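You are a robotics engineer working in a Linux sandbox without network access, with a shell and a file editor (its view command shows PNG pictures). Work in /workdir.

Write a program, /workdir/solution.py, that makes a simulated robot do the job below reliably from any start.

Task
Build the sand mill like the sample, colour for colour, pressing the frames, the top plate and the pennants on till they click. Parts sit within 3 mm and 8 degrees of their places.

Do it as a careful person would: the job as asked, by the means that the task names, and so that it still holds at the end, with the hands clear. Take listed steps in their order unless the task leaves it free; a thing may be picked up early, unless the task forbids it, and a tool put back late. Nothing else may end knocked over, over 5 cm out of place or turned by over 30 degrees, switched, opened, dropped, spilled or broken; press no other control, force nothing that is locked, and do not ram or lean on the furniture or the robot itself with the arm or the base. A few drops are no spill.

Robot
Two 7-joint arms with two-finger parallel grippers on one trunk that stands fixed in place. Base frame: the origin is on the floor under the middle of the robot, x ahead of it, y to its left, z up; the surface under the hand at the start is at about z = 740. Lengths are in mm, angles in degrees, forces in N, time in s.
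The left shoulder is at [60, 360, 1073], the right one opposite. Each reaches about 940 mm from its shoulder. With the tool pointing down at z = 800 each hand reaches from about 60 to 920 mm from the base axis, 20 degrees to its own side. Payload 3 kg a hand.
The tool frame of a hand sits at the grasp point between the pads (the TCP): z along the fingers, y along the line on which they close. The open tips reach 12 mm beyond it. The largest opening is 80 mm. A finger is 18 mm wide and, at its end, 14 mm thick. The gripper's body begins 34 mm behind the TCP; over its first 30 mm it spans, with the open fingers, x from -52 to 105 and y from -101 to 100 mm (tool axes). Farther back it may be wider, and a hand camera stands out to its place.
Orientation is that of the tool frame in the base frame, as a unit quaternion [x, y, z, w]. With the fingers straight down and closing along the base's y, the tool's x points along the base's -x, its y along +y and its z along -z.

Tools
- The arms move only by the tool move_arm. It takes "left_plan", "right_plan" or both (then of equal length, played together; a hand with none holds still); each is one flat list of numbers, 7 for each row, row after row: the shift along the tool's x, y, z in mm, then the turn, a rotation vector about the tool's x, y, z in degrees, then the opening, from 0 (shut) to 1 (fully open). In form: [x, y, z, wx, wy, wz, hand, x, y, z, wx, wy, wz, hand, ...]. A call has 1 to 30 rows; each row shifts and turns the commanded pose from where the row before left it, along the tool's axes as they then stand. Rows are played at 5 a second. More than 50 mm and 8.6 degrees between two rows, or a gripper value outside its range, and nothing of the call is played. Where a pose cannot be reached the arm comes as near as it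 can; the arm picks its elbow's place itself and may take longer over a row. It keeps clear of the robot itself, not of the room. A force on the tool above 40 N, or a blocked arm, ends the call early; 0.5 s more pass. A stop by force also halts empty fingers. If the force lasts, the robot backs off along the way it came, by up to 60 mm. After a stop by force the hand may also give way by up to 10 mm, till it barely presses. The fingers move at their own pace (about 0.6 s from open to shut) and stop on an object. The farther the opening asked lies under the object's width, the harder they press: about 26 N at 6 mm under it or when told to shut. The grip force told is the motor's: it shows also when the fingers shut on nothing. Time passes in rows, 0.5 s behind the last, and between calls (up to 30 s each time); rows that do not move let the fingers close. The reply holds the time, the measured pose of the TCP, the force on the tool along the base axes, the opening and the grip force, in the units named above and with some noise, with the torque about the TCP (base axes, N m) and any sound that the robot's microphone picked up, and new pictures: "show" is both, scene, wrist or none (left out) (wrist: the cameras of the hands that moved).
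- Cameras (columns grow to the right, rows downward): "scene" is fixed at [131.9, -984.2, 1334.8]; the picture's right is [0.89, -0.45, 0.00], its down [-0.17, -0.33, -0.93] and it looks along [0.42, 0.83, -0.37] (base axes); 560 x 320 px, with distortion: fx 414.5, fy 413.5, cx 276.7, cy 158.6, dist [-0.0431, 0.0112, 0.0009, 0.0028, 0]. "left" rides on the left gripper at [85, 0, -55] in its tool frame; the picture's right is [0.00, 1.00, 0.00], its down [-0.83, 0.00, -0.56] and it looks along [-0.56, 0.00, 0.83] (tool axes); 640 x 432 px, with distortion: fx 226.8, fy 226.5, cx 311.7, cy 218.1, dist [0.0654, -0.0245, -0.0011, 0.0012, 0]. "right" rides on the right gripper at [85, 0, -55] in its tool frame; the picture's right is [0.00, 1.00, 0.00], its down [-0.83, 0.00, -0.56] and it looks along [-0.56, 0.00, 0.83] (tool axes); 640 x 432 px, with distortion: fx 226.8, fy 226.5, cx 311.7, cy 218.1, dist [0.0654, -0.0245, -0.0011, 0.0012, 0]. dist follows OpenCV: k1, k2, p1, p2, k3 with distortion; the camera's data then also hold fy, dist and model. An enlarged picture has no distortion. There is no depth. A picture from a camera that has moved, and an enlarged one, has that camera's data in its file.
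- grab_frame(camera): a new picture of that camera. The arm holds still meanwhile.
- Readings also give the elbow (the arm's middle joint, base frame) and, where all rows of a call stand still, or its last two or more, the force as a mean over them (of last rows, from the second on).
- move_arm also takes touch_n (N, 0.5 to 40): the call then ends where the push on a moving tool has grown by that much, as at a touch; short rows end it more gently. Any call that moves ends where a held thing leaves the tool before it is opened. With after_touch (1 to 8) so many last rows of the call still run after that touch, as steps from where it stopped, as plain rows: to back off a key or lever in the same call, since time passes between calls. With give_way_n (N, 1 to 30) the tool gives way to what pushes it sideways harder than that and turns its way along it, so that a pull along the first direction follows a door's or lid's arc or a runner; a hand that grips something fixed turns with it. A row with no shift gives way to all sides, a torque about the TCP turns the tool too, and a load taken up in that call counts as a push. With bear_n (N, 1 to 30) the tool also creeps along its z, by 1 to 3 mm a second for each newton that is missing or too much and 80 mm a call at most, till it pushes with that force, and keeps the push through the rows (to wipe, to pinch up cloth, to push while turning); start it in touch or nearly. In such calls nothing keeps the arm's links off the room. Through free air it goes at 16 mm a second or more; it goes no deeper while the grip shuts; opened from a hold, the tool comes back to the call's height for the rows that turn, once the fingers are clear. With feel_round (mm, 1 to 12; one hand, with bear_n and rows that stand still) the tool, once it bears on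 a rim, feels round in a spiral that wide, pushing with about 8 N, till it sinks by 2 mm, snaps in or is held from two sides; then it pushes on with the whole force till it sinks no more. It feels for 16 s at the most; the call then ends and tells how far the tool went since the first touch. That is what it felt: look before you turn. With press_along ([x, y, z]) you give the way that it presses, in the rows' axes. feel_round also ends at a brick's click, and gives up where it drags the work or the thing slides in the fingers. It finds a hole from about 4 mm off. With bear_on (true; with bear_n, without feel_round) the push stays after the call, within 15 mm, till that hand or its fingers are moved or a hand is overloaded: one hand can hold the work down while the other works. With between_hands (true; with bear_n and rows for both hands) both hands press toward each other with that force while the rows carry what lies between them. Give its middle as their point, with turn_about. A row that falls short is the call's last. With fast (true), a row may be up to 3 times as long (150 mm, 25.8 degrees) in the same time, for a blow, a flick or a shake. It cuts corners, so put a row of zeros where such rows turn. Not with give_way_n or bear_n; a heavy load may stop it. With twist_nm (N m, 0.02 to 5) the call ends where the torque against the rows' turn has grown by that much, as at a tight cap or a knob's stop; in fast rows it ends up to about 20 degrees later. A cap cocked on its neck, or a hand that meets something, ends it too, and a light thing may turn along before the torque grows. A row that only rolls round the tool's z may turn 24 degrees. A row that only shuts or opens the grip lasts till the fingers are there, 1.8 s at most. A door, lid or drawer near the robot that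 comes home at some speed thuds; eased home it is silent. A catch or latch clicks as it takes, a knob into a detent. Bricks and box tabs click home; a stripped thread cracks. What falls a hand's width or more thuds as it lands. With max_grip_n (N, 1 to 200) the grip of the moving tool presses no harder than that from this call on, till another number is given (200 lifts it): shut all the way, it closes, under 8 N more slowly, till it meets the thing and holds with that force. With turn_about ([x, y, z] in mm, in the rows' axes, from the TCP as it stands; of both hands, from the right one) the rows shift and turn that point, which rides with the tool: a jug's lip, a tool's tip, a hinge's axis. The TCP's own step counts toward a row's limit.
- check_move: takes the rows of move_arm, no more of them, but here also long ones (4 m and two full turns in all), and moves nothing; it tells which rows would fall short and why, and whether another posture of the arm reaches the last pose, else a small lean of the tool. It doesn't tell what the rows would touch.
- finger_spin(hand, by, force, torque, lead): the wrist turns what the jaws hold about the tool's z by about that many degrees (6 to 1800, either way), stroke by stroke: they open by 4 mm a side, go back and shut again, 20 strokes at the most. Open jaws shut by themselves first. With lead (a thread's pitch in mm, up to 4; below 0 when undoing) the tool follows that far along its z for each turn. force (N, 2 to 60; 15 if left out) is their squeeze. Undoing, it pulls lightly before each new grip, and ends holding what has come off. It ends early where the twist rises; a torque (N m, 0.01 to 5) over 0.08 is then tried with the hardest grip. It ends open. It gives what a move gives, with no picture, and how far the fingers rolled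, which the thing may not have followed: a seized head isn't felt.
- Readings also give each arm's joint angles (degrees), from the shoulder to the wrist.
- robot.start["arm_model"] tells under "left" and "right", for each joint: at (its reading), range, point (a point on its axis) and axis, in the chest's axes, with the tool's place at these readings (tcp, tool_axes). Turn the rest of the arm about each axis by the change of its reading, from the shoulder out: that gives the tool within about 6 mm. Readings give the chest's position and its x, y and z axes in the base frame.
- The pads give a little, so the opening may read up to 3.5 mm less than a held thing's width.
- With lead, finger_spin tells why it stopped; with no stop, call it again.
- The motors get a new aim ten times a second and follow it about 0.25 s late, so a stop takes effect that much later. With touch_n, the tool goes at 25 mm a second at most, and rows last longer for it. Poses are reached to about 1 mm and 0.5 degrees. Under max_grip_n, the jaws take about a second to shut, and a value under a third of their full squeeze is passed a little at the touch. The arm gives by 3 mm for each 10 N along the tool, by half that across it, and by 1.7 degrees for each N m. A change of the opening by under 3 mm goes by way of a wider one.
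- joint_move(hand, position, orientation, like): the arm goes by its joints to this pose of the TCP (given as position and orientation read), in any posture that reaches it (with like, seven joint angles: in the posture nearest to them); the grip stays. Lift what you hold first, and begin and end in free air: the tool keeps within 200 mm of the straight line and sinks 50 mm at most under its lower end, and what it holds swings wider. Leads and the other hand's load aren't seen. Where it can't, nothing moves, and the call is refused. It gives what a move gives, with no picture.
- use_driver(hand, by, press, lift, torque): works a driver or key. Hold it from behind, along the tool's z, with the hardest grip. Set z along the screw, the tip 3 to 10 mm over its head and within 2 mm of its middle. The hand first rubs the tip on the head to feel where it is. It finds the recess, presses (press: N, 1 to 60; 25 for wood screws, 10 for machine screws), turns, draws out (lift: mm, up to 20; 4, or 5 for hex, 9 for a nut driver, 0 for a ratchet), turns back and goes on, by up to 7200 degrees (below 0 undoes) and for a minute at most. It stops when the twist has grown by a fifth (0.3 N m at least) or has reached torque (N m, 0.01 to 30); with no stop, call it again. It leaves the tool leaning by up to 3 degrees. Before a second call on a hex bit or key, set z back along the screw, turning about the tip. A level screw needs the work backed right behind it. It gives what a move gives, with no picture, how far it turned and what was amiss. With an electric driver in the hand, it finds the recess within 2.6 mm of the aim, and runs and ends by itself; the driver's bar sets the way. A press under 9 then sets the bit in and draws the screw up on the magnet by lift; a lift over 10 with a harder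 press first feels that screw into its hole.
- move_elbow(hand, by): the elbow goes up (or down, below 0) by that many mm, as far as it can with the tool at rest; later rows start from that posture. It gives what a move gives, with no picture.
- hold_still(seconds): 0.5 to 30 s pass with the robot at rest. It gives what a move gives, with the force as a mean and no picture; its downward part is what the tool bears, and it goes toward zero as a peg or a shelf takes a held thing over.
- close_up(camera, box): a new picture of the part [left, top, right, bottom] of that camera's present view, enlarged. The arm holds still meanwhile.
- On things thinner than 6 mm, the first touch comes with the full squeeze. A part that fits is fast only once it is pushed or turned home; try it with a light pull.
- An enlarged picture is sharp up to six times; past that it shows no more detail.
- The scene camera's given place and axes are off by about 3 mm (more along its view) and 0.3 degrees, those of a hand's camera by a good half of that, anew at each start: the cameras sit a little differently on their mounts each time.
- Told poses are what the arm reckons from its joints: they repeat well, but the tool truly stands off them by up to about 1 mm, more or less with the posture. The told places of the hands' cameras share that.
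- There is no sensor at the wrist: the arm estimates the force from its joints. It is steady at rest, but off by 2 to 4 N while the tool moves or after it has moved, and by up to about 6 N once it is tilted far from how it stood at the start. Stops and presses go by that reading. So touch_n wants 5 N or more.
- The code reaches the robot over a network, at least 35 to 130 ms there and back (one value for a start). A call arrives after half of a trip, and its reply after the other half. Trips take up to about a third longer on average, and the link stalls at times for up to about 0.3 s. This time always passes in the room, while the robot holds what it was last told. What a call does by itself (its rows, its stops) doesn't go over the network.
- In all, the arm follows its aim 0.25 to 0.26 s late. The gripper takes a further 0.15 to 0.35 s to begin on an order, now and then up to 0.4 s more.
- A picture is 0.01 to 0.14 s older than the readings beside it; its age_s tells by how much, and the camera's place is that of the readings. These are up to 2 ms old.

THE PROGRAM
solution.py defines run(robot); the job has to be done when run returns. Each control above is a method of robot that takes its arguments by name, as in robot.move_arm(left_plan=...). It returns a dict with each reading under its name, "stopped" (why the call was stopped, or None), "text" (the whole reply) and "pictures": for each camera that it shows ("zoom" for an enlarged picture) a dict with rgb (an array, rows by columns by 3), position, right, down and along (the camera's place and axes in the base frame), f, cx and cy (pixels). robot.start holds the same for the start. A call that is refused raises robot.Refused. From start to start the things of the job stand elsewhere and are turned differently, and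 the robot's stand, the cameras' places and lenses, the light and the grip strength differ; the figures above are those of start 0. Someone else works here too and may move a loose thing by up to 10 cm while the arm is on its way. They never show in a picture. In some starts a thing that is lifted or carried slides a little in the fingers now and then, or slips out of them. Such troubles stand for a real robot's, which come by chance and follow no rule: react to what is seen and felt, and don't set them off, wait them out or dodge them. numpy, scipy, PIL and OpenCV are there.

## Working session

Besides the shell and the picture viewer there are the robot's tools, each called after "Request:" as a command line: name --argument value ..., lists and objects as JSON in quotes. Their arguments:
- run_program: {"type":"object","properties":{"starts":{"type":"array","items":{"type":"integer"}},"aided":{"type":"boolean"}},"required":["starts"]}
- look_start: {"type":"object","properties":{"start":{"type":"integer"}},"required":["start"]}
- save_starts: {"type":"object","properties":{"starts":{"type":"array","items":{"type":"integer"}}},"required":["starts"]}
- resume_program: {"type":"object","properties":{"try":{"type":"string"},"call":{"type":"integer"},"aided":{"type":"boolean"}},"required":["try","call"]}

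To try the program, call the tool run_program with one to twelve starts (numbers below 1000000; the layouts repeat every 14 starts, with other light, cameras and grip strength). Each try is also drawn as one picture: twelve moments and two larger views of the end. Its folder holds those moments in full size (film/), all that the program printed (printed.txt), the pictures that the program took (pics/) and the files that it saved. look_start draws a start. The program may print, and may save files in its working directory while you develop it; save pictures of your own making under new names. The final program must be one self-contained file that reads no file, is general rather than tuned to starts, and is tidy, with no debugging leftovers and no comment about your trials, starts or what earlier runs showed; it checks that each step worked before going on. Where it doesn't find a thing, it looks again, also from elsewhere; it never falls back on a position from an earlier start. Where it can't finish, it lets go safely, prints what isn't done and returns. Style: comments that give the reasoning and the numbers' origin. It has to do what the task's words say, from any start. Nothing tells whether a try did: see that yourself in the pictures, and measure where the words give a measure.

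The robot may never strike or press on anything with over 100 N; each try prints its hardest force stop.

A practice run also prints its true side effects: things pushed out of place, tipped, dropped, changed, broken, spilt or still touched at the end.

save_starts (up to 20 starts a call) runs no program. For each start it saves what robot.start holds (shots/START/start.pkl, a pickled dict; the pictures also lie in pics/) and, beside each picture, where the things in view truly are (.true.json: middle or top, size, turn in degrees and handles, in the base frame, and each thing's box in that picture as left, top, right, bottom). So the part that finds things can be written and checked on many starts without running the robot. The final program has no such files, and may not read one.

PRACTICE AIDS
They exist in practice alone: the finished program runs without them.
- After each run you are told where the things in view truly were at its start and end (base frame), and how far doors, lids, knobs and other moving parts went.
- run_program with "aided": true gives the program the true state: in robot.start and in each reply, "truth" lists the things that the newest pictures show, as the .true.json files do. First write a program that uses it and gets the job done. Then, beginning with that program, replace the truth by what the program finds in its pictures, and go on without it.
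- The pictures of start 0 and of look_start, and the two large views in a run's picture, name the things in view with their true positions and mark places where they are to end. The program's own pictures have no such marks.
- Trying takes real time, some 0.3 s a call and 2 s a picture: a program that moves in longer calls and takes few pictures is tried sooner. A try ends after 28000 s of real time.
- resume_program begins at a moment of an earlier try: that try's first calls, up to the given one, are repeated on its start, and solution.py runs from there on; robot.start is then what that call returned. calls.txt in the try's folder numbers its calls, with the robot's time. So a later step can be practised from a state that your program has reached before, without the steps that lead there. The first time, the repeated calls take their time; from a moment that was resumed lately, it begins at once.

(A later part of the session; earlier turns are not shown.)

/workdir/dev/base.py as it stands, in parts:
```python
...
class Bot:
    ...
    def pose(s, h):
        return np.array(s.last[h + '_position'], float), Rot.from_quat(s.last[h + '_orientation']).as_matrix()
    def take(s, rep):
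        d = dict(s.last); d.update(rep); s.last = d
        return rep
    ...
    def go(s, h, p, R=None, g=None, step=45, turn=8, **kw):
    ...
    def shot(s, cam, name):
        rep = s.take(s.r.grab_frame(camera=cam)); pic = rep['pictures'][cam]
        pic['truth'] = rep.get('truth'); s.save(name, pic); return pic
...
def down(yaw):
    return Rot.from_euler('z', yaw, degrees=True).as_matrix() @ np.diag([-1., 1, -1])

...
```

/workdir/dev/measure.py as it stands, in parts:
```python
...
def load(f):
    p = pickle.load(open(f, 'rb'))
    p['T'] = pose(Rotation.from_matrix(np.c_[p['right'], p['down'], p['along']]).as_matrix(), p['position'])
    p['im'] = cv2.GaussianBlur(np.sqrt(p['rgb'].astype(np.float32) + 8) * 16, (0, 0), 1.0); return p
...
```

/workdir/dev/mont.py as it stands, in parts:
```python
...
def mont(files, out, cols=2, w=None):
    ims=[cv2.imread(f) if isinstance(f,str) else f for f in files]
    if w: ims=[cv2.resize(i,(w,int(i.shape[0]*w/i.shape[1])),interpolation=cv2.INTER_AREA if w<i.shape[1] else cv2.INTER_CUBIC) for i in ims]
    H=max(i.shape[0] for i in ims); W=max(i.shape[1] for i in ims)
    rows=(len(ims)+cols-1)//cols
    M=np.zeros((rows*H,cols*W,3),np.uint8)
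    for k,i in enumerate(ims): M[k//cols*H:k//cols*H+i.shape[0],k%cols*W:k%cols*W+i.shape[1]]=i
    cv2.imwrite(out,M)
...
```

```bash
cd /workdir && cat dev/base.py && cat dev/measure.py && cat dev/fing2.py
```

```text
import numpy as np, pickle, cv2
from scipy.spatial.transform import Rotation as Rot

CAM_P = np.array([85., 0, -55])
CAM_R = np.array([[0, 1, 0], [-0.8275, 0, -0.5615], [-0.5615, 0, 0.8275]]).T  # columns: right, down, along

class Bot:
    def __init__(s, robot):
        s.r = robot; s.last = robot.start; s.n = 0
        s.cmd = {h: s.pose(h) for h in ('left', 'right')}
        s.grip = {h: min(1, s.last[h + '_finger_gap'] / 80) for h in ('left', 'right')}
    def pose(s, h):
        return np.array(s.last[h + '_position'], float), Rot.from_quat(s.last[h + '_orientation']).as_matrix()
    def take(s, rep):
        d = dict(s.last); d.update(rep); s.last = d
        return rep
    def rows(s, h, p, R, g, step=45, turn=8):
        p0, R0 = s.cmd[h]
        rv = Rot.from_matrix(R0.T @ R).as_rotvec()
        n = max(1, int(np.ceil(max(np.linalg.norm(p - p0) / step, np.degrees(np.linalg.norm(rv)) / turn))))
        out = []; Rc = R0
        for i in range(n):
            out.append(list(Rc.T @ (p - p0) / n) + list(np.degrees(rv) / n) + [g])
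            Rc = Rc @ Rot.from_rotvec(rv / n).as_matrix()
        return out
    def go(s, h, p, R=None, g=None, step=45, turn=8, **kw):
        p = np.array(p, float)
        if R is None: R = s.cmd[h][1]
        if g is None: g = s.grip[h]
        s.grip[h] = g
        rows = s.rows(h, p, R, g, step, turn)
        for i in range(0, len(rows), 30):
            rep = s.take(s.r.move_arm(**{h + '_plan': [float(x) for r in rows[i:i + 30] for x in r]}, **kw))
            if rep['stopped']: break
        s.cmd[h] = (p, R)
        e = np.linalg.norm(s.pose(h)[0] - p)
        if rep['stopped'] or e > 3:
            print('go', h, p, 'stopped', rep['stopped'], 'err', e); s.cmd[h] = s.pose(h)
        return rep
    def save(s, name, pic):
        pickle.dump(pic, open(name + '.pkl', 'wb'))
        cv2.imwrite(name + '.png', pic['rgb'][..., ::-1])
    def shot(s, cam, name):
        rep = s.take(s.r.grab_frame(camera=cam)); pic = rep['pictures'][cam]
        pic['truth'] = rep.get('truth'); s.save(name, pic); return pic
    def zoom(s, cam, box, name):
        rep = s.take(s.r.close_up(camera=cam, box=[int(b) for b in box])); pic = rep['pictures']['zoom']
        pic['truth'] = rep.get('truth'); s.save(name, pic); return pic

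def cam_pose(target, dist, az, el):
    """tool pose so that the camera looks at target along azimuth az, el degrees below level"""
    a, e = np.radians(az), np.radians(el)
    along = np.array([np.cos(a) * np.cos(e), np.sin(a) * np.cos(e), -np.sin(e)])
    right = np.array([-np.sin(a), np.cos(a), 0])
    down = np.cross(along, right)
    R = np.c_[right, down, along] @ CAM_R.T
    R = Rot.from_matrix(R).as_matrix()
    return np.array(target) - dist * along - R @ CAM_P, R

def down(yaw):
    return Rot.from_euler('z', yaw, degrees=True).as_matrix() @ np.diag([-1., 1, -1])

def proj(pic, P):
    d = np.atleast_2d(P) - pic['position']
    x, y = d @ pic['right'] / (d @ pic['along']), d @ pic['down'] / (d @ pic['along'])
    if 'dist' in pic and pic['dist'] is not None:
        k1, k2, p1, p2, k3 = pic['dist']; r2 = x * x + y * y
        k = 1 + k1 * r2 + k2 * r2 ** 2 + k3 * r2 ** 3
        x, y = x * k + 2 * p1 * x * y + p2 * (r2 + 2 * x * x), y * k + p1 * (r2 + 2 * y * y) + 2 * p2 * x * y
    return np.c_[pic['cx'] + pic['f'] * x, pic['cy'] + pic.get('fy', pic['f']) * y]
import sys, glob, pickle, time
sys.path.insert(0, 'dev'); from mont import mont
exec(open('src/a_geometry.py').read())
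np.set_printoptions(precision=2, suppress=True, linewidth=170)
def peg(x, y, z, r, hc, rt): return lathe([(r, z), (r, z + hc), (rt, z + 8)], (x, y), sides=12)
def foot(t=4, x0=-20, top=22, px=29, py=16, bi=23, bo=35, bl=24, rx=44, ri=14.5, ro=17.5, rh=10, ry0=27, rw=2.5, rl=20, rz=8, pr=3, hc=5, rt=1.7):
    s = [block((-66, 66), (-36, 36), (0, t)), lathe([(ro, t), (ro, rh), (ri, rh), (ri, t)], (rx, 0))]
    for a in (-1, 1):
        s += [block((x0 + a * bi, x0 + a * bo), (-bl, bl), (t, top)), block((x0 - rl, x0 + rl), (a * ry0, a * (ry0 + rw)), (t, rz))]
        s += [peg(x0 + a * px, b * py, top, pr, hc, rt) for b in (-1, 1)]
    return s, ()
def frame(wi=23, sw=4, sb=24, sk=41, st=9, bh=5, bw=4, px=29, py=16, pr=3, hc=5, rt=1.7):
    o = [(-24, 0), (24, 0), (24, 50), (st, 50), (sw, sk), (sw, sb), (-sw, sb), (-sw, sk), (-st, 50), (-24, 50)]
    s = []
    for a in (-1, 1):
        s += [prism(o, *sorted((a * wi, a * 35)), axis=0), block((-wi, wi), (a * 24, a * (24 - bw)), (0, bh))]
        s += [peg(a * px, b * py, 50, pr, hc, rt) for b in (-1, 1)]
    return s, ()
def wheel(ar=3.5, di=17.9, do=20.1, pr=17.5, pt=0.8):
    s = [lathe([(ar, -38), (ar, 38)], axis=0, sides=12)] + [lathe([(18, a), (18, b)], axis=0) for a, b in ((-do, -di), (di, do))]
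    s += [apply(turn(X, k * 60), block((-di, di), (-pt, pt), (-pr, pr))) for k in range(3)]
    return s, ()
def plate(t=10, qx=44, px=29, py=16, hr=3.4, cr=9, pr=3, hc=5, rt=1.7):
    return [block((-54, 54), (-24, 24), (0, t))] + [peg(a * qx, 0, t, pr, hc, rt) for a in (-1, 1)], [(a * px, b * py, t, hr, 1) for a in (-1, 1) for b in (-1, 1)] + [(0, 0, t, cr, 1)]
def pan(r=4, w=2, f=2, c=1.2, d=.6):
    return [tray(22 - r, 25 - r, [(r - c, 0), (r, c), (r, 16 - d), (r - d, 16), (r - w + d, 16), (r - w, 16 - d), (r - w, f)])], ()
def pail(rb=13.6, w=1.5, f=2, ri=12, c=.8):
    rt=16
    return [lathe([(rb-c, 0), (rb,c), (rt, 28), (rt - w, 28), (ri, f)])], ()
def sieve(rb=21, h=7, ri=25, h2=9, r2=19, f=2):
    return [lathe([(rb, 0), (rb, h), (27, h), (27, 17), (ri, 17), (ri, h2), (r2, h2), (r2, f)])], ()
def hopper(rc=12, h1=9, h2=13, h3=32, ri=25, h4=32):
    return [lathe([(8, 0), (8, h1), (rc, h1), (rc, h2), (27, h3), (27, 40), (ri, 40), (ri, h4), (6, 12)])], ()
def pennant(h=15, pr=2, z0=44, z1=59, zt=51.5):
    return [lathe([(8, 0), (8, h), (pr, h + .5), (pr, 60.5)], sides=20), prism([(z0, pr), (z1, pr), (zt, 22)], -.5, .5, axis=1)], ()
def load(f):
    p = pickle.load(open(f, 'rb'))
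    p['T'] = pose(Rotation.from_matrix(np.c_[p['right'], p['down'], p['along']]).as_matrix(), p['position'])
    p['im'] = cv2.GaussianBlur(np.sqrt(p['rgb'].astype(np.float32) + 8) * 16, (0, 0), 1.0); return p
def pr(p, P):
    c = apply(inv(p['T']), P); return c[:, :2] / c[:, 2:] * p['f'] + (p['cx'], p['cy'])
def match(p, sh, T, R):
    i, c = sh.edges_seen(apply(inv(T), p['T'][:3, 3]))
    P = apply(T, sh.edge[i]); u = pr(p, P); t = unit(pr(p, P + .1 * sh.tangent[i] @ T[:3, :3].T) - u); n = t[:, ::-1] * (1, -1)
    s = np.arange(-R - 2, R + 3); m = (u[:, None] + s[None, :, None] * n[:, None]).astype(np.float32)
    prof = cv2.remap(p['im'], m[..., 0], m[..., 1], cv2.INTER_LINEAR, borderMode=cv2.BORDER_REPLICATE)
    g = norm(prof[:, 2:] - prof[:, :-2]); a, b, c2 = g[:, :-2], g[:, 1:-1], g[:, 2:]
    sc = (b >= a) * (b > c2) * (b > 3) * b / (b + 15) * np.exp(-(s[2:-2] / R) ** 2)
    k = sc.argmax(1); j = np.arange(len(k))
    d = s[2:-2][k] + .5 * (a - c2)[j, k] / np.minimum((a - 2 * b + c2)[j, k], -1e-6)
    return P, u, n, d, (sc[j, k] > 0) * b[j, k] / (b[j, k] + 10), i
def fit(p, sh, T, Rs=(20, 20, 12, 12, 8, 5, 4, 3, 3)):
    for R in Rs:
        P, u, n, d, w0, i = match(p, sh, T, R); c = apply(T, sh.centre)
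        J = np.array([((pr(p, P + .01 * e) - u) * n).sum(1) * 100 for e in np.eye(3)] + [((pr(p, P + np.cross(e, P - c) * .01 / 30) - u) * n).sum(1) * 100 for e in np.eye(3)]).T
        x = np.zeros(6)
        for _ in range(5):
            w = w0 / (1 + ((d - J @ x) / (R / 4)) ** 2)
            x = np.linalg.solve(J.T @ (J * w[:, None]) + np.eye(6) * R, J.T @ (w * d))
        T = shift(x[:3]) @ about(c, pose(rotation_by(x[3:] / 30))) @ T
    return T
def cost(p, sh, T, R):
    P, u, n, d, w, i = match(p, sh, T, R + 2); L = sh.length[i]
    return -(L * w * np.exp(-(d / R) ** 2 * 2)).sum() / L.sum()
def draw(p, sh, T):
    im = p['rgb'][..., ::-1].copy(); P, u, n, d, w, i = match(p, sh, T, 3)
    for q, e in zip(u, (np.abs(d) < 1.3) & (w > 0)): cv2.circle(im, tuple(int(v * 16) for v in q), 20, (255, 0, 0) if e else (0, 0, 0), -1, cv2.LINE_AA, 4)
    return im[::-1, ::-1]
surface_points = lambda t, s: t.reshape(-1, 3)
import inspect
D = 'runs/005_start2/'
jobs = dict(foot=(foot, [('teal', (715, -21, 752), -90)]), frame=(frame, [('red_frame', (812, 0, 752), -90), ('green_frame', (790, 221, 752), -30)]),
  wheel=(wheel, [('orange', (717, 108, 770), -90)]), plate=(plate, [('white_top', (630, 65, 752), -90)]), pan=(pan, [('white_catch', (598, -43, 752), 38)]),
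  pail=(pail, [('purple', (566, -142, 740), 0)]), sieve=(sieve, [('green_sieve', (682, -157, 752), 0)]),
  hopper=(hopper, [('yellow_hop', (690, -252, 753), 0)]), pennant=(pennant, [('red_pen', (620, -248, 752), -90)]))
if __name__ == '__main__':
  out = []
  for name in sys.argv[1:]:
    fn, lst = jobs[name]; par = {k: float(v.default) for k, v in inspect.signature(fn).parameters.items()}
    V = [[load(f), shift(c) @ turn(Z, y)] for pre, c, y in lst for f in sorted(glob.glob(D + pre + '*.pkl'))]
    for R, step in ((8, .5), (6, .5), (4, .25), (3, .25), (2, .1)):
        sh = Shape(*fn(**par))
        for v in V: v[1] = fit(v[0], sh, v[1]) if R == 8 else fit(v[0], sh, v[1], (6, 4, 3))
        for k in par:
            cs = []
            for dlt in (0, -1, 1, -2, 2):
                if abs(par[k] + dlt * step) < 0.3: continue
                try: s2 = Shape(*fn(**{**par, k: par[k] + dlt * step + 1e-3}))
                except Exception: continue
                cs.append((sum(cost(p, s2, T, R) for p, T in V) + 1e-3 * abs(dlt), dlt))
            par[k] += min(cs)[1] * step
    sh = Shape(*fn(**par)); print(name, {k: round(v, 2) for k, v in par.items()})
    for v in V:
        v[1] = fit(v[0], sh, v[1], (4, 3, 3)); print('   ', v[1][:3, 3], v[1][:3, 2] * 57.3, round(cost(*v[:1], sh, v[1], 2), 2))
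    out += [draw(p, sh, T) for p, T in (V[0], V[-1])]
  mont(out, 'pics/m1.png', 4 if len(out) > 6 else 2, 480 if len(out) > 6 else 640)
exec(open('dev/measure.py').read().split("if __name__")[0])
CAM = pose(np.array([[0, 1, 0], [-0.8271, 0, -0.5621], [-0.5621, 0, 0.8271]]).T, (85, 0, -55))
class Lines:
    def __init__(s, segs):
        s.edge = np.vstack([np.linspace(a, b, 20) for a, b in segs]); s.tangent = np.vstack([[unit(np.subtract(b, a))] * 20 for a, b in segs]); s.centre = np.zeros(3); s.length=np.ones(len(s.edge))
    def edges_seen(s, eye): return np.arange(len(s.edge)), None
def pads(gap, w=9.45, zt=10.6, zb=-4.2):
    segs = []; gap = gap if gap > 1 else -2
    for s in (-1, 1):
        y = lambda v: s * (gap / 2 + v)
        segs += [((9.0, y(w), zb + 1.5), (9.0, y(w), zt - 1.5)), ((9.0, y(3), zt), (9.0, y(w - .7), zt)), ((-9.0, y(2), zb), (-9.0, y(5.5), zb))]
    return Lines(segs)
def fitt(p, sh):
    t = np.zeros(3)
    for R in (40, 30, 20, 10, 6, 4, 3):
        P, u, n, d, w0, i = match(p, sh, shift(t), R)
        J = np.array([((pr(p, P + .01 * e) - u) * n).sum(1) * 100 for e in np.eye(3)]).T; x = np.zeros(3)
        for _ in range(8):
            w = w0**3 / (1 + ((d - J @ x) / (R / 4)) ** 2); x = np.linalg.solve(J.T @ (J * w[:, None]) + np.eye(3)*.1, J.T @ (w * d))
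        t += x
    return t, np.median((d - J @ x).reshape(-1, 20), axis=1)
def truthF(d):
    st = pickle.load(open(d + 'start.pkl', 'rb')); t = [t for t in st['truth'] if t['name'] == 'sample mill'][0]
    return shift(t['centre'][0], t['centre'][1], 752) @ turn(Z, t['yaw']) @ shift(-190, -78, 0)
def peg(x, y, z, *a): return lathe([(3, z), (3, z + 4), (1.6, z + 7.5)], (x, y), sides=12)
if __name__ == '__main__':
  fs = Shape(*foot(py=15, ri=14.8, ry0=26.3, rw=2.8, rz=7.3))
  ims=[]
  for s in (14, 15, 17, 19, 21, 22, 24, 25, 26):
    d = f'runs/006_start{s}/'; F = truthF(d)
    for h in ('left', 'right'):
        ts = []
        for k in ('fo', 'fs'):
            p = load(d + f'{k}_{h}.pkl'); p['T'] = CAM; t, res = fitt(p, pads(p['gap'])); ts.append(t)
            if s in (14,15) and h=='left': ims.append(draw(p,pads(p['gap']),shift(t))); print(res, p['gap'])
        out = []; mounts=[]
        for k in range(3):
            p = load(d + f'foot_{h}_{k}.pkl'); tool = pose(p['tool'][1], p['tool'][0]); mounts.append((inv(tool) @ p['T'])[:3, 3]-CAM[:3,3])
            p['T'] = shift(-tool[:3, :3] @ ts[0]) @ p['T']
            E = inv(F) @ fit(p, fs, F, (10, 8, 6, 4, 3, 3)); out += [apply(E, (-20, 0, 22)) - (-20, 0, 22)]
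        np.set_printoptions(precision=1)
        print(s, h[0], ts[0], ts[1] - ts[0], '|', *out, '|', np.mean(mounts,0), np.ptp(mounts,axis=0).max().round(2))
  mont(ims,'pics/m1.png',2)
```

```bash
cd /workdir && cat dev/e4.py && cat env.sh && cat dev/mont.py && . ./env.sh && python -c "
import pickle
s=pickle.load(open('runs/006_start14/start.pkl','rb'))
print(s.keys())
for t in s['truth']: print(t)
print(s['arm_model']['left'])
print(s['text'][:1500])
"
```

```text
def run(robot):
    b = Bot(robot); rng = np.random.default_rng(1)
    pickle.dump(robot.start, open('start.pkl', 'wb'))
    T = {t['name']: t for t in robot.start['truth']}
    S = np.array(T['sample mill']['centre']); yaw = T['sample mill']['yaw'] + 90
    Rw = Rot.from_euler('z', yaw - 90, degrees=True).as_matrix()
    F = S - Rw @ [190, 78, 0]; F[2] = 752
    W = lambda p: np.array(p, float) @ Rw.T + F
    def zoom(h, P, name):
        pp, RR = b.pose(h); Rc = RR @ CAM_R
        pic = dict(robot.start['pictures'][h]); pic.update(position=pp + RR @ CAM_P, right=Rc[:, 0], down=Rc[:, 1], along=Rc[:, 2])
        u = proj(pic, P); box = np.clip(np.r_[u.min(0), u.max(0)], 0, [640, 432, 640, 432])
        rep = robot.close_up(camera=h, box=[int(x) for x in box]); z = rep['pictures']['zoom']
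        z['tool'] = b.pose(h); z['hand'] = h; z['box'] = box; z['gap'] = b.last[h + '_finger_gap']; z['q'] = b.last[h + '_joint angles']; z['keys'] = list(rep)
        pickle.dump(z, open(name + '.pkl', 'wb'))
    def fingers(h, name, w):
        pp, RR = b.pose(h)
        zoom(h, np.array([[9, -w, 16], [9, w, 16], [-9, -w, -14], [-9, w, -14]]) @ RR.T + pp, name)
    def tool(dyaw, tilt): return down(yaw + dyaw) @ Rot.from_euler('y', -tilt, degrees=True).as_matrix()
    for h in ('left', 'right'): fingers(h, 'fo_' + h, 58)
    park = dict(left=[270, 340, 1080], right=[270, -340, 1080])
    b.go('right', park['right'], g=0); b.take(robot.hold_still(seconds=1)); fingers('right', 'fs_right', 22); b.go('right', park['right'], g=1)
    ball = np.r_[np.eye(3), -np.eye(3)]
    for h, xs in (('left', (-190, 0)), ('right', (190,))):
        for x in xs:
            b.go(h, W([x, -108, 285]), tool(0, 8))
            pic = b.shot(h, f'wide_{x}'); pic['tool'] = b.pose(h); pic['hand'] = h; b.save(f'wide_{x}', pic)
            for x2 in (-190, 0, 190):
                if abs(x2 - x) < 200: zoom(h, W([[x2 + i * 130, y, z] for i in (-1, 1) for y, z in ((-175, 0), (180, 55))]), f'tile_{x}_{x2}')
            for i, t in enumerate(robot.start['truth']):
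                c = Rw.T @ (np.array(t['centre']) - F)
                if max(t['size']) < 135 and c[0] < 330 and abs(np.clip(c[0], -190, 190) - x) < 110:
                    zoom(h, np.array(t['centre']) + rng.uniform(-8, 8, 3) + ball * (np.linalg.norm(t['size']) / 2 + 15), f'part_{x}_{i}')
        for k, (p, dy, tl) in enumerate((([-20, -30, 120], 0, 5), ([0, 0, 100], 70, 0), ([-20, 0, 100], -70, 0))):
            b.go(h, W(p), tool(dy, tl)); b.take(robot.hold_still(seconds=0.5))
            zoom(h, W([[i * 72, j * 42, z] for i in (-1, 1) for j in (-1, 1) for z in (0, 30)]), f'foot_{h}_{k}')
        b.go(h, W([0, -108, 285]), tool(0, 8))
        if h == 'left':
            b.go(h, park[h], down(0), g=0); fingers('left', 'fs_left', 22)
export OMP_NUM_THREADS=1 OPENBLAS_NUM_THREADS=1
import sys, cv2, numpy as np
def mont(files, out, cols=2, w=None):
    ims=[cv2.imread(f) if isinstance(f,str) else f for f in files]
    if w: ims=[cv2.resize(i,(w,int(i.shape[0]*w/i.shape[1])),interpolation=cv2.INTER_AREA if w<i.shape[1] else cv2.INTER_CUBIC) for i in ims]
    H=max(i.shape[0] for i in ims); W=max(i.shape[1] for i in ims)
    rows=(len(ims)+cols-1)//cols
    M=np.zeros((rows*H,cols*W,3),np.uint8)
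    for k,i in enumerate(ims): M[k//cols*H:k//cols*H+i.shape[0],k%cols*W:k%cols*W+i.shape[1]]=i
    cv2.imwrite(out,M)
if __name__=='__main__':
    mont(sys.argv[4:],sys.argv[1],int(sys.argv[2]),int(sys.argv[3]))
dict_keys(['stopped', 'text', 'time_s', 'left_position', 'left_orientation', 'left_ft_force', 'left_wrist_torque', 'left_finger_gap', 'left_gripper_force', 'left_joint angles', 'left_elbow', 'right_position', 'right_orientation', 'right_ft_force', 'right_wrist_torque', 'right_finger_gap', 'right_gripper_force', 'right_joint angles', 'right_elbow', 'chest position', 'chest axes', 'truth', 'pictures', 'arm_model'])
{'name': 'white catch pan', 'centre': [632.0, 7.0, 758.0], 'size': [44.0, 50.0, 16.0], 'yaw': 154.0, 'tilt': 19, 'foot_top_z': [740.0, 775.0]}
{'name': 'purple pail', 'centre': [623.0, -82.0, 759.0], 'size': [32.0, 30.0, 28.0], 'yaw': -141.0, 'tilt': 29, 'foot_top_z': [736.0, 782.0]}
{'name': 'yellow mill wheel', 'centre': [767.0, 258.0, 770.0], 'size': [76.0, 36.0, 36.0], 'yaw': -90.0, 'tilt': 2, 'foot_top_z': [751.0, 789.0]}
{'name': 'pink mill wheel', 'centre': [678.0, 269.0, 770.0], 'size': [76.0, 36.0, 36.0], 'yaw': 143.0, 'tilt': 9, 'foot_top_z': [749.0, 790.0]}
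{'name': 'orange mill wheel', 'centre': [767.0, 158.0, 770.0], 'size': [76.0, 36.0, 36.0], 'yaw': -90.0, 'tilt': 2, 'foot_top_z': [751.0, 789.0]}
{'name': 'yellow hopper', 'centre': [740.0, -202.0, 773.0], 'size': [54.0, 54.0, 40.0], 'yaw': -90.0, 'tilt': 0, 'foot_top_z': [753.0, 793.0]}
{'name': 'green sieve', 'centre': [711.0, -124.0, 760.0], 'size': [54.0, 54.0, 17.0], 'yaw': -159.0, 'tilt': 0, 'foot_top_z': [752.0, 769.0]}
{'name': 'blue frame', 'centre': [865.0, 148.0, 781.0], 'size': [70.0, 48.0, 58.0], 'yaw': 100.0, 'tilt': 0, 'foot_top_z': [752.0, 810.0]}
{'name': 'red frame', 'centre': [885.0, 27.0, 781.0], 'size': [70.0, 48.0, 58.0], 'yaw': 32.0, 'tilt': 0, 'foot_top_z': [752.0, 810.0]}
{'name': 'green frame', 'centre': [911.0, 252.0, 777.0], 'size': [70.0, 48.0, 58.0], 'yaw': 93.0, 'tilt': 22, 'foot_top_z': [740.0, 813.0]}
{'name': 'white top plate', 'centre': [680.0, 115.0, 761.0], 'size': [108.0, 48.0, 18.0], 'yaw': -90.0, 'tilt': 0, 'foot_top_z': [752.0, 770.0]}
{'name': 'red pennant', 'centre': [618.0, -135.0, 770.0], 'size': [30.0, 16.0, 61.0], 'yaw': 87.0, 'tilt': 0, 'foot_top_z': [740.0, 801.0]}
{'name': 'red pennant', 'centre': [650.0, -227.0, 782.0], 'size': [30.0, 16.0, 61.0], 'yaw': -50.0, 'tilt': 0, 'foot_top_z': [752.0, 813.0]}
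{'name': 'paddle wheel axle', 'centre': [725.0, -359.0, 770.0], 'size': [36.0, 92.0, 36.0], 'yaw': -90.0, 'tilt': 2, 'foot_top_z': [751.0, 789.0]}
{'name': 'sample mill', 'centre': [843.0, -161.0, 878.0], 'size': [141.0, 72.0, 251.0], 'yaw': -90.0, 'tilt': 0, 'foot_top_z': [752.0, 1003.0]}
{'name': 'steel weight', 'centre': [695.0, -468.0, 757.0], 'size': [40.0, 18.0, 11.0], 'yaw': -86.0, 'tilt': 0, 'foot_top_z': [752.0, 763.0]}
{'at': [5.98, -0.64, 2.27, 122.05, 0.04, 58.58, 8.24], 'range': [[-164.0, 164.0], [-99.0, 99.0], [-164.0, 164.0], [6.0, 174.0], [-164.0, 164.0], [-33.0, 179.0], [-209.0, 119.0]], 'point': [[60.0, 360.0, 0.0], [60.0, 360.0, 0.0], [56.5, 360.4, 316.0], [138.1, 348.5, 316.9], [505.0, 295.4, 187.2], [505.0, 295.4, 187.2], [592.1, 282.8, 80.2]], 'axis': [[0.0, 0.0, -1.0], [0.1041, 0.9946, 0.0], [0.0112, -0.0012, -0.9999], [0.1435, 0.9897, 0.0004], [-0.8447, 0.1222, 0.5211], [0.1431, 0.9897, -0.0001], [-0.0002, 0.0001, 1.0]], 'slides': [False, False, False, False, False, False, False], 'tcp': [592.1, 282.8, -19.8], 'tool_axes': [[-1.0, -0.0002, -0.0002], [-0.0002, 1.0, -0.0001], [0.0002, -0.0001, -1.0]]}
time_s: 0.0
left_position: [592.1, 282.6, 1053.2]
left_orientation: [0.0, 1.0, 0.0, 0.0]
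left_ft_force: [0.0, 0.0, 0.0]
left_wrist_torque: [0.0, 0.0, 0.0]
left_finger_gap: 80.1
left_gripper_force: 0.1
left_joint angles: [6.0, -0.6, 2.3, 122.0, 0.0, 58.6, 8.2]
left_elbow: [138.0, 349.0, 1390.2]
right_position: [559.9, -242.4, 1022.5]
right_orientation: [0.001, 1.0, 0.0, -0.001]
right_ft_force: [0.0, 0.0, 0.0]
right_wrist_torque: [0.0, 0.0, 0.0]
right_finger_gap: 80.1
right_gripper_force: 0.0
right_joint angles: [8.5, -2.5, 4.7, 129.2, 0.3, 53.4, 13.1]
right_elbow: [126.0, -343.0, 1391.8]
chest position: [0.1, -0.0, 1073.2]
chest axes: [[1.0, 0.0, 0.0], [0.0, 1.0, 0.0], [0.0, 0.0, 1.0]]
```

View /workdir/start0/pics/000_scene.png

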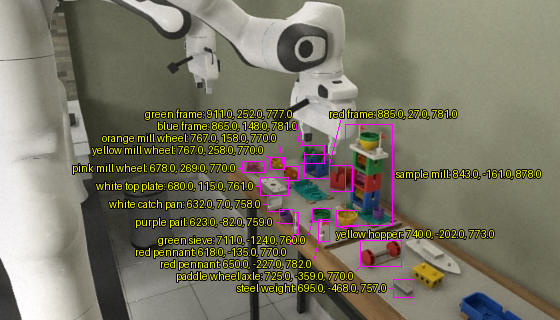

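```bash
cd /workdir && . ./env.sh && python - <<'E'
import pickle,sys,cv2
sys.path.insert(0,'dev'); from mont import mont
ims=[pickle.load(open(f'runs/006_start14/{n}.pkl','rb'))['rgb'][::-1,::-1,::-1].copy() for n in ('tile_-190_-190','tile_0_0','tile_190_190','wide_0')]
mont(ims,'pics/m1.png',2)
E
ls runs/004_start4 runs/006_start18
```

```text
runs/004_start4:
calls.txt
film
film.png
l1.pkl
l1.png
pics
printed.txt
r1.pkl
r1.png
samp.pkl
samp.png
solution.py
top.pkl
top.png

runs/006_start18:
film
film.png
pics
printed.txt
solution.py
start.pkl
```

View /workdir/pics/m1.png

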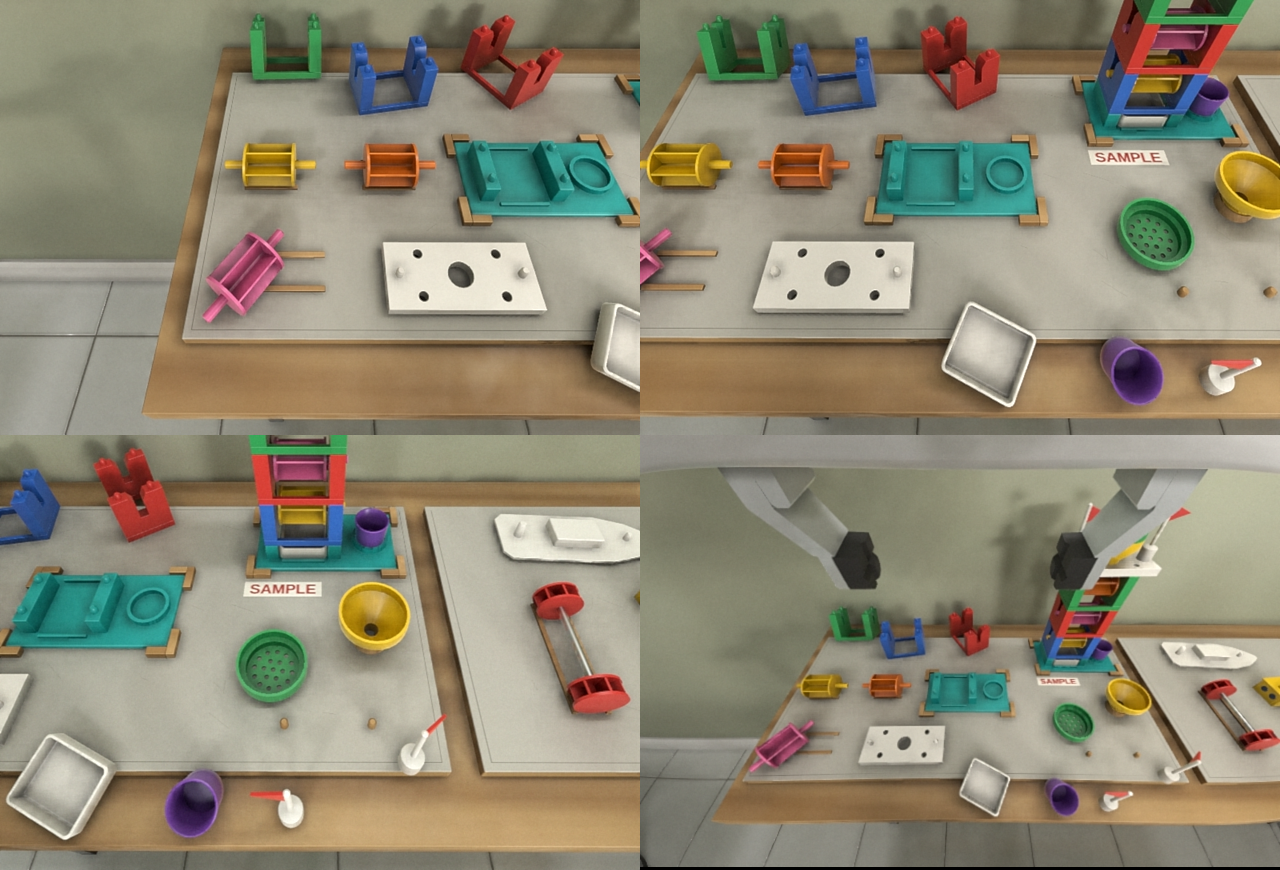

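```bash
cd /workdir && . ./env.sh && cat > dev/layouts.py <<'E'
import json,glob,numpy as np
short={'white catch pan':'pan','purple pail':'pail','yellow mill wheel':'wY','pink mill wheel':'wP','orange mill wheel':'wO','yellow hopper':'hop','green sieve':'sv','blue frame':'fB','red frame':'fR','green frame':'fG','white top plate':'pl','red pennant':'pen'}
for s in range(14):
    T={}
    for f in glob.glob(f'shots/{s}/pics/*.true.json'):
        d=json.load(open(f)); d=d if isinstance(d,list) else d['things']
        for t in d: T[(t['name'],tuple(t['centre']))]=t
    S=[t for t in T.values() if t['name']=='sample mill'][0]; a=np.radians(S['yaw']); R=np.array([[np.cos(a),-np.sin(a)],[np.sin(a),np.cos(a)]])
    F=np.array(S['centre'][:2])-R@[190,78]
    out=[]
    for t in T.values():
        if t['name'] in short:
            c=R.T@(np.array(t['centre'][:2])-F); out.append(f"{short[t['name']]}({c[0]:.0f},{c[1]:.0f},{(t['yaw']-S['yaw']+180)%360-180:.0f}"+(f",t{t['tilt']}" if t['tilt']>3 and 'wheel' not in t['name'] else '')+')')
    print(s,F.round(),S['yaw'],' '.join(sorted(out)))
E
python dev/layouts.py
```

```text
0 [765.  29.] -90.0 fB(-119,100,-170) fG(-223,146,-177,t22) fR(2,120,122) hop(231,-25,0) pail(111,-142,-51,t29) pan(22,-133,-116,t19) pen(164,-147,177) pen(256,-115,40) pl(-86,-85,0) sv(153,-54,-69) wO(-129,2,0) wP(-240,-87,-127) wY(-229,2,0)
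1 [ 715. -121.] -90.0 fB(-138,128,26) fG(-255,119,-39) fR(32,99,-167) hop(233,-61,2) pail(50,-67,179) pan(26,-135,-9,t20) pen(143,-126,-61) pen(243,-144,-113) pl(-137,-94,121) sv(136,-33,0) wO(-129,2,0) wP(-248,-114,-157) wY(-229,2,0)
2 [715. -21.] -90.0 fB(-129,129,-60) fG(-242,75,60) fR(-21,97,0) hop(231,-25,0) pail(121,-149,111) pan(22,-117,128) pen(234,-95,0) pen(62,119,74) pl(-86,-85,0) sv(136,-33,0) wO(-129,2,0) wP(-206,-81,0) wY(-229,2,0)
3 [715. -21.] -90.0 fB(-136,119,-55) fG(-247,122,15) fR(-11,146,172,t20) hop(231,-25,0) pail(-87,-144,71) pan(112,-130,-32,t20) pen(228,-108,99) pen(85,81,152) pl(-86,-85,0) sv(105,-14,90) wO(-129,2,0) wP(-264,-98,45) wY(-229,2,0)
4 [662. -76.] -45.0 fB(-131,95,176,t90) fG(-253,91,-27) fR(32,126,-172) hop(230,-25,0) pail(-84,-143,-9) pan(20,-108,0) pen(114,-90,6) pen(239,-116,-180) pl(-87,-85,0) sv(139,-22,-175) wO(-130,2,0) wP(-251,-157,-11) wY(-229,2,0)
5 [715. -71.] -90.0 fB(-143,139,-102,t18) fG(-223,74,-178) fR(28,79,-3) hop(231,-25,0) pail(67,159,44) pan(24,-85,88) pen(21,-140,29) pen(260,-110,-129) pl(-86,-85,0) sv(136,-33,0) wO(-129,2,0) wP(-262,-76,-2) wY(-229,2,0)
6 [715.  29.] -90.0 fB(-129,124,-10) fG(-250,144,-90,t17) fR(-15,143,24,t17) hop(231,-25,0) pail(137,-121,36) pan(24,-85,88) pen(-92,-136,-162) pen(67,68,-144) pl(-86,-85,0) sv(143,-26,-80) wO(-131,42,150) wP(-232,-93,95) wY(-229,2,0)
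7 [662. -76.] -45.0 fB(-113,63,-72) fG(-252,117,-131) fR(13,97,-81) hop(230,-25,0) pail(-84,161,88) pan(240,-136,101,t20) pen(54,-136,-176) pen(76,97,-47) pl(-125,-66,-92) sv(135,-32,0) wO(-203,4,-93) wP(-207,-80,0) wY(-266,-5,78)
8 [715.  79.] -90.0 fB(72,114,85) fG(-239,102,-179) fR(-136,79,161) hop(257,-5,8) pail(68,-156,-10,t86) pan(29,-129,91,t32) pen(-67,-149,62) pen(222,-128,54) pl(-86,-85,0) sv(-24,90,92) wO(-118,-23,10) wP(-239,-73,52) wY(-229,2,0)
9 [ 715. -121.] -90.0 fB(-124,128,-163) fG(-229,90,3) fR(22,150,2,t22) hop(173,-73,95) pail(101,-120,137) pan(24,-85,88) pen(256,-120,-118) pen(77,67,73) pl(-86,-85,0) sv(146,-11,126) wO(-129,2,0) wP(-269,-90,101) wY(-229,2,0)
10 [715.  29.] -90.0 fB(-93,102,31) fG(-270,139,105,t13) fR(25,108,88) hop(231,-25,0) pail(115,-143,112) pan(24,-85,88) pen(59,-153,14) pen(82,68,-127) pl(-86,-85,0) sv(142,-26,-60) wO(-129,2,0) wP(-206,-81,0) wY(-265,-25,172)
11 [715. -21.] -90.0 fB(-126,90,-3) fG(-216,153,-170,t5) fR(-34,139,-112,t16) hop(231,-25,0) pail(171,-140,77) pan(67,-110,65) pen(171,-95,0) pen(241,-114,147) pl(-104,-114,-32) sv(136,-33,0) wO(-129,2,0) wP(-230,-106,-50) wY(-229,58,16)
12 [715.  79.] -90.0 fB(-77,87,162) fG(-254,94,169) fR(21,146,-163,t17) hop(231,-25,0) pail(148,-114,87) pan(17,-116,103) pen(307,-98,-130,t71) pen(95,-17,-103) pl(-122,-86,84) sv(158,-45,87) wO(-129,2,0) wP(-240,-104,-24) wY(-229,2,0)
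13 [765. -21.] -90.0 fB(-115,129,29) fG(-202,142,93,t18) fR(50,111,-26) hop(231,-25,0) pail(117,-111,126) pan(14,-92,34) pen(209,-151,-132) pen(277,-111,-82) pl(-86,-85,0) sv(118,-4,-3) wO(-136,22,-164) wP(-206,-81,0) wY(-229,2,0)
```

```bash
cd /workdir && . ./env.sh && cat > dev/e5.py <<'E'
def run(robot):
    b = Bot(robot); np.set_printoptions(precision=1, suppress=True)
    T = {t['name']: t for t in robot.start['truth']}
    S = np.array(T['sample mill']['centre']); yaw = T['sample mill']['yaw'] + 90
    Rw = Rot.from_euler('z', yaw - 90, degrees=True).as_matrix()
    F = S - Rw @ [190, 78, 0]; F[2] = 752
    W = lambda p: np.array(p, float) @ Rw.T + F
    h = 'left'
    b.go('right', [270, -340, 1080])
    def say(tag, rep):
        extra = [l for l in rep['text'].split('\n') if not l.startswith(('left_', 'right_', 'chest', 'time', 'truth', 'left joints', 'right joints'))]
        print(tag, 't', rep['time_s'], 'p', Rw.T @ (np.array(rep[h + '_position']) - F), 'F', rep[h + '_ft_force'], 'tq', rep[h + '_wrist_torque'], 'gap', rep[h + '_finger_gap'], rep[h + '_gripper_force'], rep['stopped'], ' | '.join(extra)[:400], [k for k in rep if not k.startswith(('left_', 'right_', 'chest', 'time', 'truth', 'left j', 'text', 'stopped', 'pictures'))])
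    def where(name, tag=None):
        pic = b.shot(h, tag or 'tmp')
        for t in pic['truth']:
            if t['name'] == name:
                c = Rw.T @ (np.array(t['centre']) - F); print('   truth', name, c, (t['yaw'] - yaw + 90 + 180) % 360 - 180, t['tilt'], t['foot_top_z'])
                return c, (t['yaw'] - yaw + 90 + 90) % 180 - 90
    def still(n=3, **kw): return b.take(robot.move_arm(**{h + '_plan': [0, 0, 0, 0, 0, 0, b.grip[h]] * n}, **kw))
    for k, (fr, wh) in enumerate((('red frame', 'orange mill wheel'), ('green frame', 'yellow mill wheel'))):
        z0 = 22 + 50 * k
        c = Rw.T @ (np.array(T[fr]['centre']) - F)
        b.go(h, W([c[0], c[1] - 20, 200]), down(yaw)); c, a = where(fr)
        b.go(h, W([c[0], c[1], 90]), down(yaw + a)); c, a = where(fr)
        b.go(h, W([c[0], c[1], 34]), down(yaw + a), step=20)
        say('grip', b.go(h, W([c[0], c[1], 34]), g=0))
        say('lift', b.go(h, W([c[0], c[1], z0 + 110]))); where(fr, f'held{k}')
        b.go(h, W([-20, 0, z0 + 110]), down(yaw))
        say('above', b.go(h, W([-20, 0, z0 + 34 + 10]))); where(fr, f'above{k}')
        if k == 0:
            for d in (8, 6, 5, 4, 3, 2, 1, 0, -1, -2, -3, -4, -5, -6, -8, -10):
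                rep = b.go(h, W([-20, 0, z0 + 34 + d])); say(f'd{d}', rep)
                if rep['stopped']: break
        else:
            say('bear', still(10, bear_n=25)); b.cmd[h] = b.pose(h)
            say('bear', still(10, bear_n=30)); b.cmd[h] = b.pose(h)
        where(fr, f'set{k}')
        b.go(h, W([-20, 0, z0 + 34]))
        for d in (1, 2, 3): say('pull', b.go(h, W([-20, 0, z0 + 34 + d])))
        b.go(h, W([-20, 0, z0 + 34]))
        say('open', b.go(h, W([-20, 0, z0 + 34]), g=1)); b.go(h, W([-20, 0, z0 + 120])); where(fr)
        c = Rw.T @ (np.array(T[wh]['centre']) - F)
        b.go(h, W([c[0], c[1], z0 + 120]), down(yaw + 90), g=.7); c, a = where(wh)
        b.go(h, W([c[0], c[1], 22]), down(yaw + 90 + a), step=25)
        say('grip', b.go(h, W([c[0], c[1], 22]), g=0))
        say('lift', b.go(h, W([c[0], c[1], z0 + 110]))); where(wh, f'wheld{k}')
        b.go(h, W([-20, 0, z0 + 110]), down(yaw + 90))
        say('in', b.go(h, W([-20, 0, z0 + 28 + 4]), step=15)); where(wh, f'wset{k}')
        say('open', b.go(h, W([-20, 0, z0 + 32]), g=.7)); b.go(h, W([-20, 0, z0 + 120])); where(wh)
    pl = 'white top plate'; z0 = 122
    c = Rw.T @ (np.array(T[pl]['centre']) - F)
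    b.go(h, W([c[0], c[1], z0 + 90]), down(yaw + 90), g=.9); c, a = where(pl)
    b.go(h, W([c[0] - 20, c[1], 13]), down(yaw + 90 + a), step=25)
    say('grip', b.go(h, W([c[0] - 20, c[1], 13]), g=0))
    say('lift', b.go(h, W([c[0] - 20, c[1], z0 + 60]))); where(pl, f'pheld')
    b.go(h, W([-40, 0, z0 + 60]), down(yaw + 90)); b.go(h, W([-40, 0, z0 + 23])); where(pl, f'pabove')
    for d in (6, 4, 3, 2, 1, 0, -2, -4, -6, -8):
        rep = b.go(h, W([-40, 0, z0 + 13 + d])); say(f'd{d}', rep)
    where(pl, 'pset')
    b.go(h, W([-40, 0, z0 + 13])); b.go(h, W([-40, 0, z0 + 13]), g=1); b.go(h, W([-40, 0, z0 + 80])); where(pl, 'pend')
E
cat dev/base.py dev/e5.py > solution.py
```

```text
(no output)
```

Request:
run_program --starts '[2]' --aided true

```text
start 2: the program ran to its end; ended at 105 s after 107 calls; force stops 3, the hardest at 44 N; side effects: none; picture: runs/007_start2/film.png
truly, at the start (base frame, mm): white catch pan middle [598.0, -43.0, 760.0], turned 38.0 degrees; purple pail middle [566.0, -142.0, 754.0], turned 21.0 degrees; yellow mill wheel middle [717.0, 208.0, 770.0], turned -90.0 degrees; pink mill wheel middle [634.0, 185.0, 770.0], turned -90.0 degrees; orange mill wheel middle [717.0, 108.0, 770.0], turned -90.0 degrees; yellow hopper middle [690.0, -252.0, 773.0], turned -90.0 degrees; green sieve middle [682.0, -157.0, 760.0], turned -90.0 degrees; blue frame middle [844.0, 108.0, 781.0], turned -150.0 degrees; red frame middle [812.0, 0.0, 781.0], turned -90.0 degrees; green frame middle [790.0, 221.0, 781.0], turned -30.0 degrees; white top plate middle [630.0, 65.0, 761.0], turned -90.0 degrees; red pennant middle [834.0, -83.0, 782.0], turned -16.0 degrees; red pennant middle [620.0, -255.0, 782.0], turned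 -90.0 degrees; sample mill middle [793.0, -211.0, 878.0], turned -90.0 degrees; teal mill foot middle [715.0, -21.0, 767.0], turned -90.0 degrees; mill work board middle [718.0, -20.0, 751.0], turned -90.0 degrees
truly, at the end (base frame, mm): white catch pan middle [598.0, -43.0, 760.0], turned 38.0 degrees; purple pail middle [566.0, -142.0, 754.0], turned 21.0 degrees; yellow mill wheel middle [719.0, 208.0, 770.0], turned -90.0 degrees; pink mill wheel middle [635.0, 185.0, 770.0], turned -90.0 degrees; orange mill wheel middle [762.0, 103.0, 770.0], turned -92.0 degrees; yellow hopper middle [690.0, -252.0, 773.0], turned -90.0 degrees; green sieve middle [682.0, -157.0, 760.0], turned -90.0 degrees; blue frame middle [853.0, 108.0, 780.0], turned -149.0 degrees; red frame middle [812.0, 0.0, 781.0], turned -90.0 degrees; green frame middle [811.0, 212.0, 781.0], turned -30.0 degrees; white top plate middle [715.0, 1.0, 785.0], turned -90.0 degrees; red pennant middle [834.0, -83.0, 782.0], turned -16.0 degrees; red pennant middle [620.0, -255.0, 782.0], turned -90.0 degrees; teal mill foot middle [715.0, -21.0, 767.0], turned -90.0 degrees; mill work board middle [718.0, -20.0, 751.0], turned -90.0 degrees; sample mill middle [793.0, -212.0, 878.0], turned -90.0 degrees
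 F [-1.2, -1.1, 1.1] tq [0.17, -0.14, 0.16] gap 0.0 23.6 None stops so far: 3, the hardest at 44 N ['stops so far']
   truth yellow mill wheel [-229.    4.   18.] 0.0 4 [751.0, 789.0]
open t 80.8 p [-20.3   0.3 104. ] F [-1.1, -1.4, 1.1] tq [0.14, -0.14, 0.13] gap 55.5 0.1 None stops so far: 3, the hardest at 44 N ['stops so far']
   truth yellow mill wheel [-229.    4.   18.] 0.0 4 [751.0, 789.0]
   truth white top plate [-86. -85.   9.] 0.0 0 [752.0, 770.0]
grip t 87.5 p [-106.3  -85.6   13.2] F [-1.0, 0.3, 1.4] tq [-0.1, -0.26, 0.05] gap 47.5 29.7 None stops so far: 3, the hardest at 44 N ['stops so far']
lift t 88.9 p [-106.   -83.4  182.8] F [0.0, -0.9, -0.5] tq [0.19, -0.09, 0.01] gap 47.5 30.2 None stops so far: 3, the hardest at 44 N ['stops so far']
   truth white top plate [-85. -84. 179.] 0.0 0 [922.0, 940.0]
   truth white top plate [-19.   0. 141.] 0.0 0 [884.0, 902.0]
d6 t 93.3 p [-40.1   0.2 140.9] F [-0.6, -1.0, 1.5] tq [0.21, -0.18, 0.05] gap 47.5 30.6 None stops so far: 3, the hardest at 44 N ['stops so far']
d4 t 94.0 p [-40.1   0.3 138.6] F [-0.7, -1.1, 0.1] tq [0.19, -0.14, 0.11] gap 47.5 29.9 None stops so far: 3, the hardest at 44 N ['stops so far']
d3 t 94.8 p [-40.    0.1 137.3] F [-0.4, -0.9, 0.5] tq [0.18, -0.08, 0.15] gap 47.5 30.1 None stops so far: 3, the hardest at 44 N ['stops so far']
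d2 t 95.6 p [-40.    0.  136.1] F [-1.5, -0.1, 0.0] tq [0.11, -0.17, 0.19] gap 47.5 29.7 None stops so far: 3, the hardest at 44 N ['stops so far']
d1 t 97.1 p [-40.   0. 135.] F [-1.3, 0.8, -0.1] tq [0.05, -0.21, 0.16] gap 47.5 29.6 None stops so far: 3, the hardest at 44 N ['stops so far']
d0 t 98.6 p [-40.    0.  134.9] F [-0.8, 0.0, 1.1] tq [0.03, -0.14, 0.04] gap 47.5 29.6 None stops so far: 3, the hardest at 44 N ['stops so far']
d-2 t 99.4 p [-40.    0.2 132.6] F [-1.1, -0.1, 0.0] tq [0.0, -0.19, 0.11] gap 47.5 30.1 None stops so far: 3, the hardest at 44 N ['stops so far']
d-4 t 100.2 p [-40.1   0.2 130.3] F [-2.0, 0.5, 0.7] tq [0.01, -0.28, 0.09] gap 47.5 29.6 None stops so far: 3, the hardest at 44 N ['stops so far']
d-6 t 100.9 p [-39.9   0.1 129.1] F [-2.3, 0.8, 0.1] tq [-0.01, -0.31, 0.09] gap 47.5 30.3 None stops so far: 3, the hardest at 44 N ['stops so far']
d-8 t 101.7 p [-40.2   0.3 126.7] F [-2.0, 0.8, 0.6] tq [0.0, -0.31, 0.06] gap 47.5 30.1 None stops so far: 3, the hardest at 44 N ['stops so far']
   truth white top plate [-19.   0. 123.] 0.0 0 [865.0, 884.0]
   truth white top plate [-22.   0.  33.] 0.0 0 [776.0, 794.0]
```

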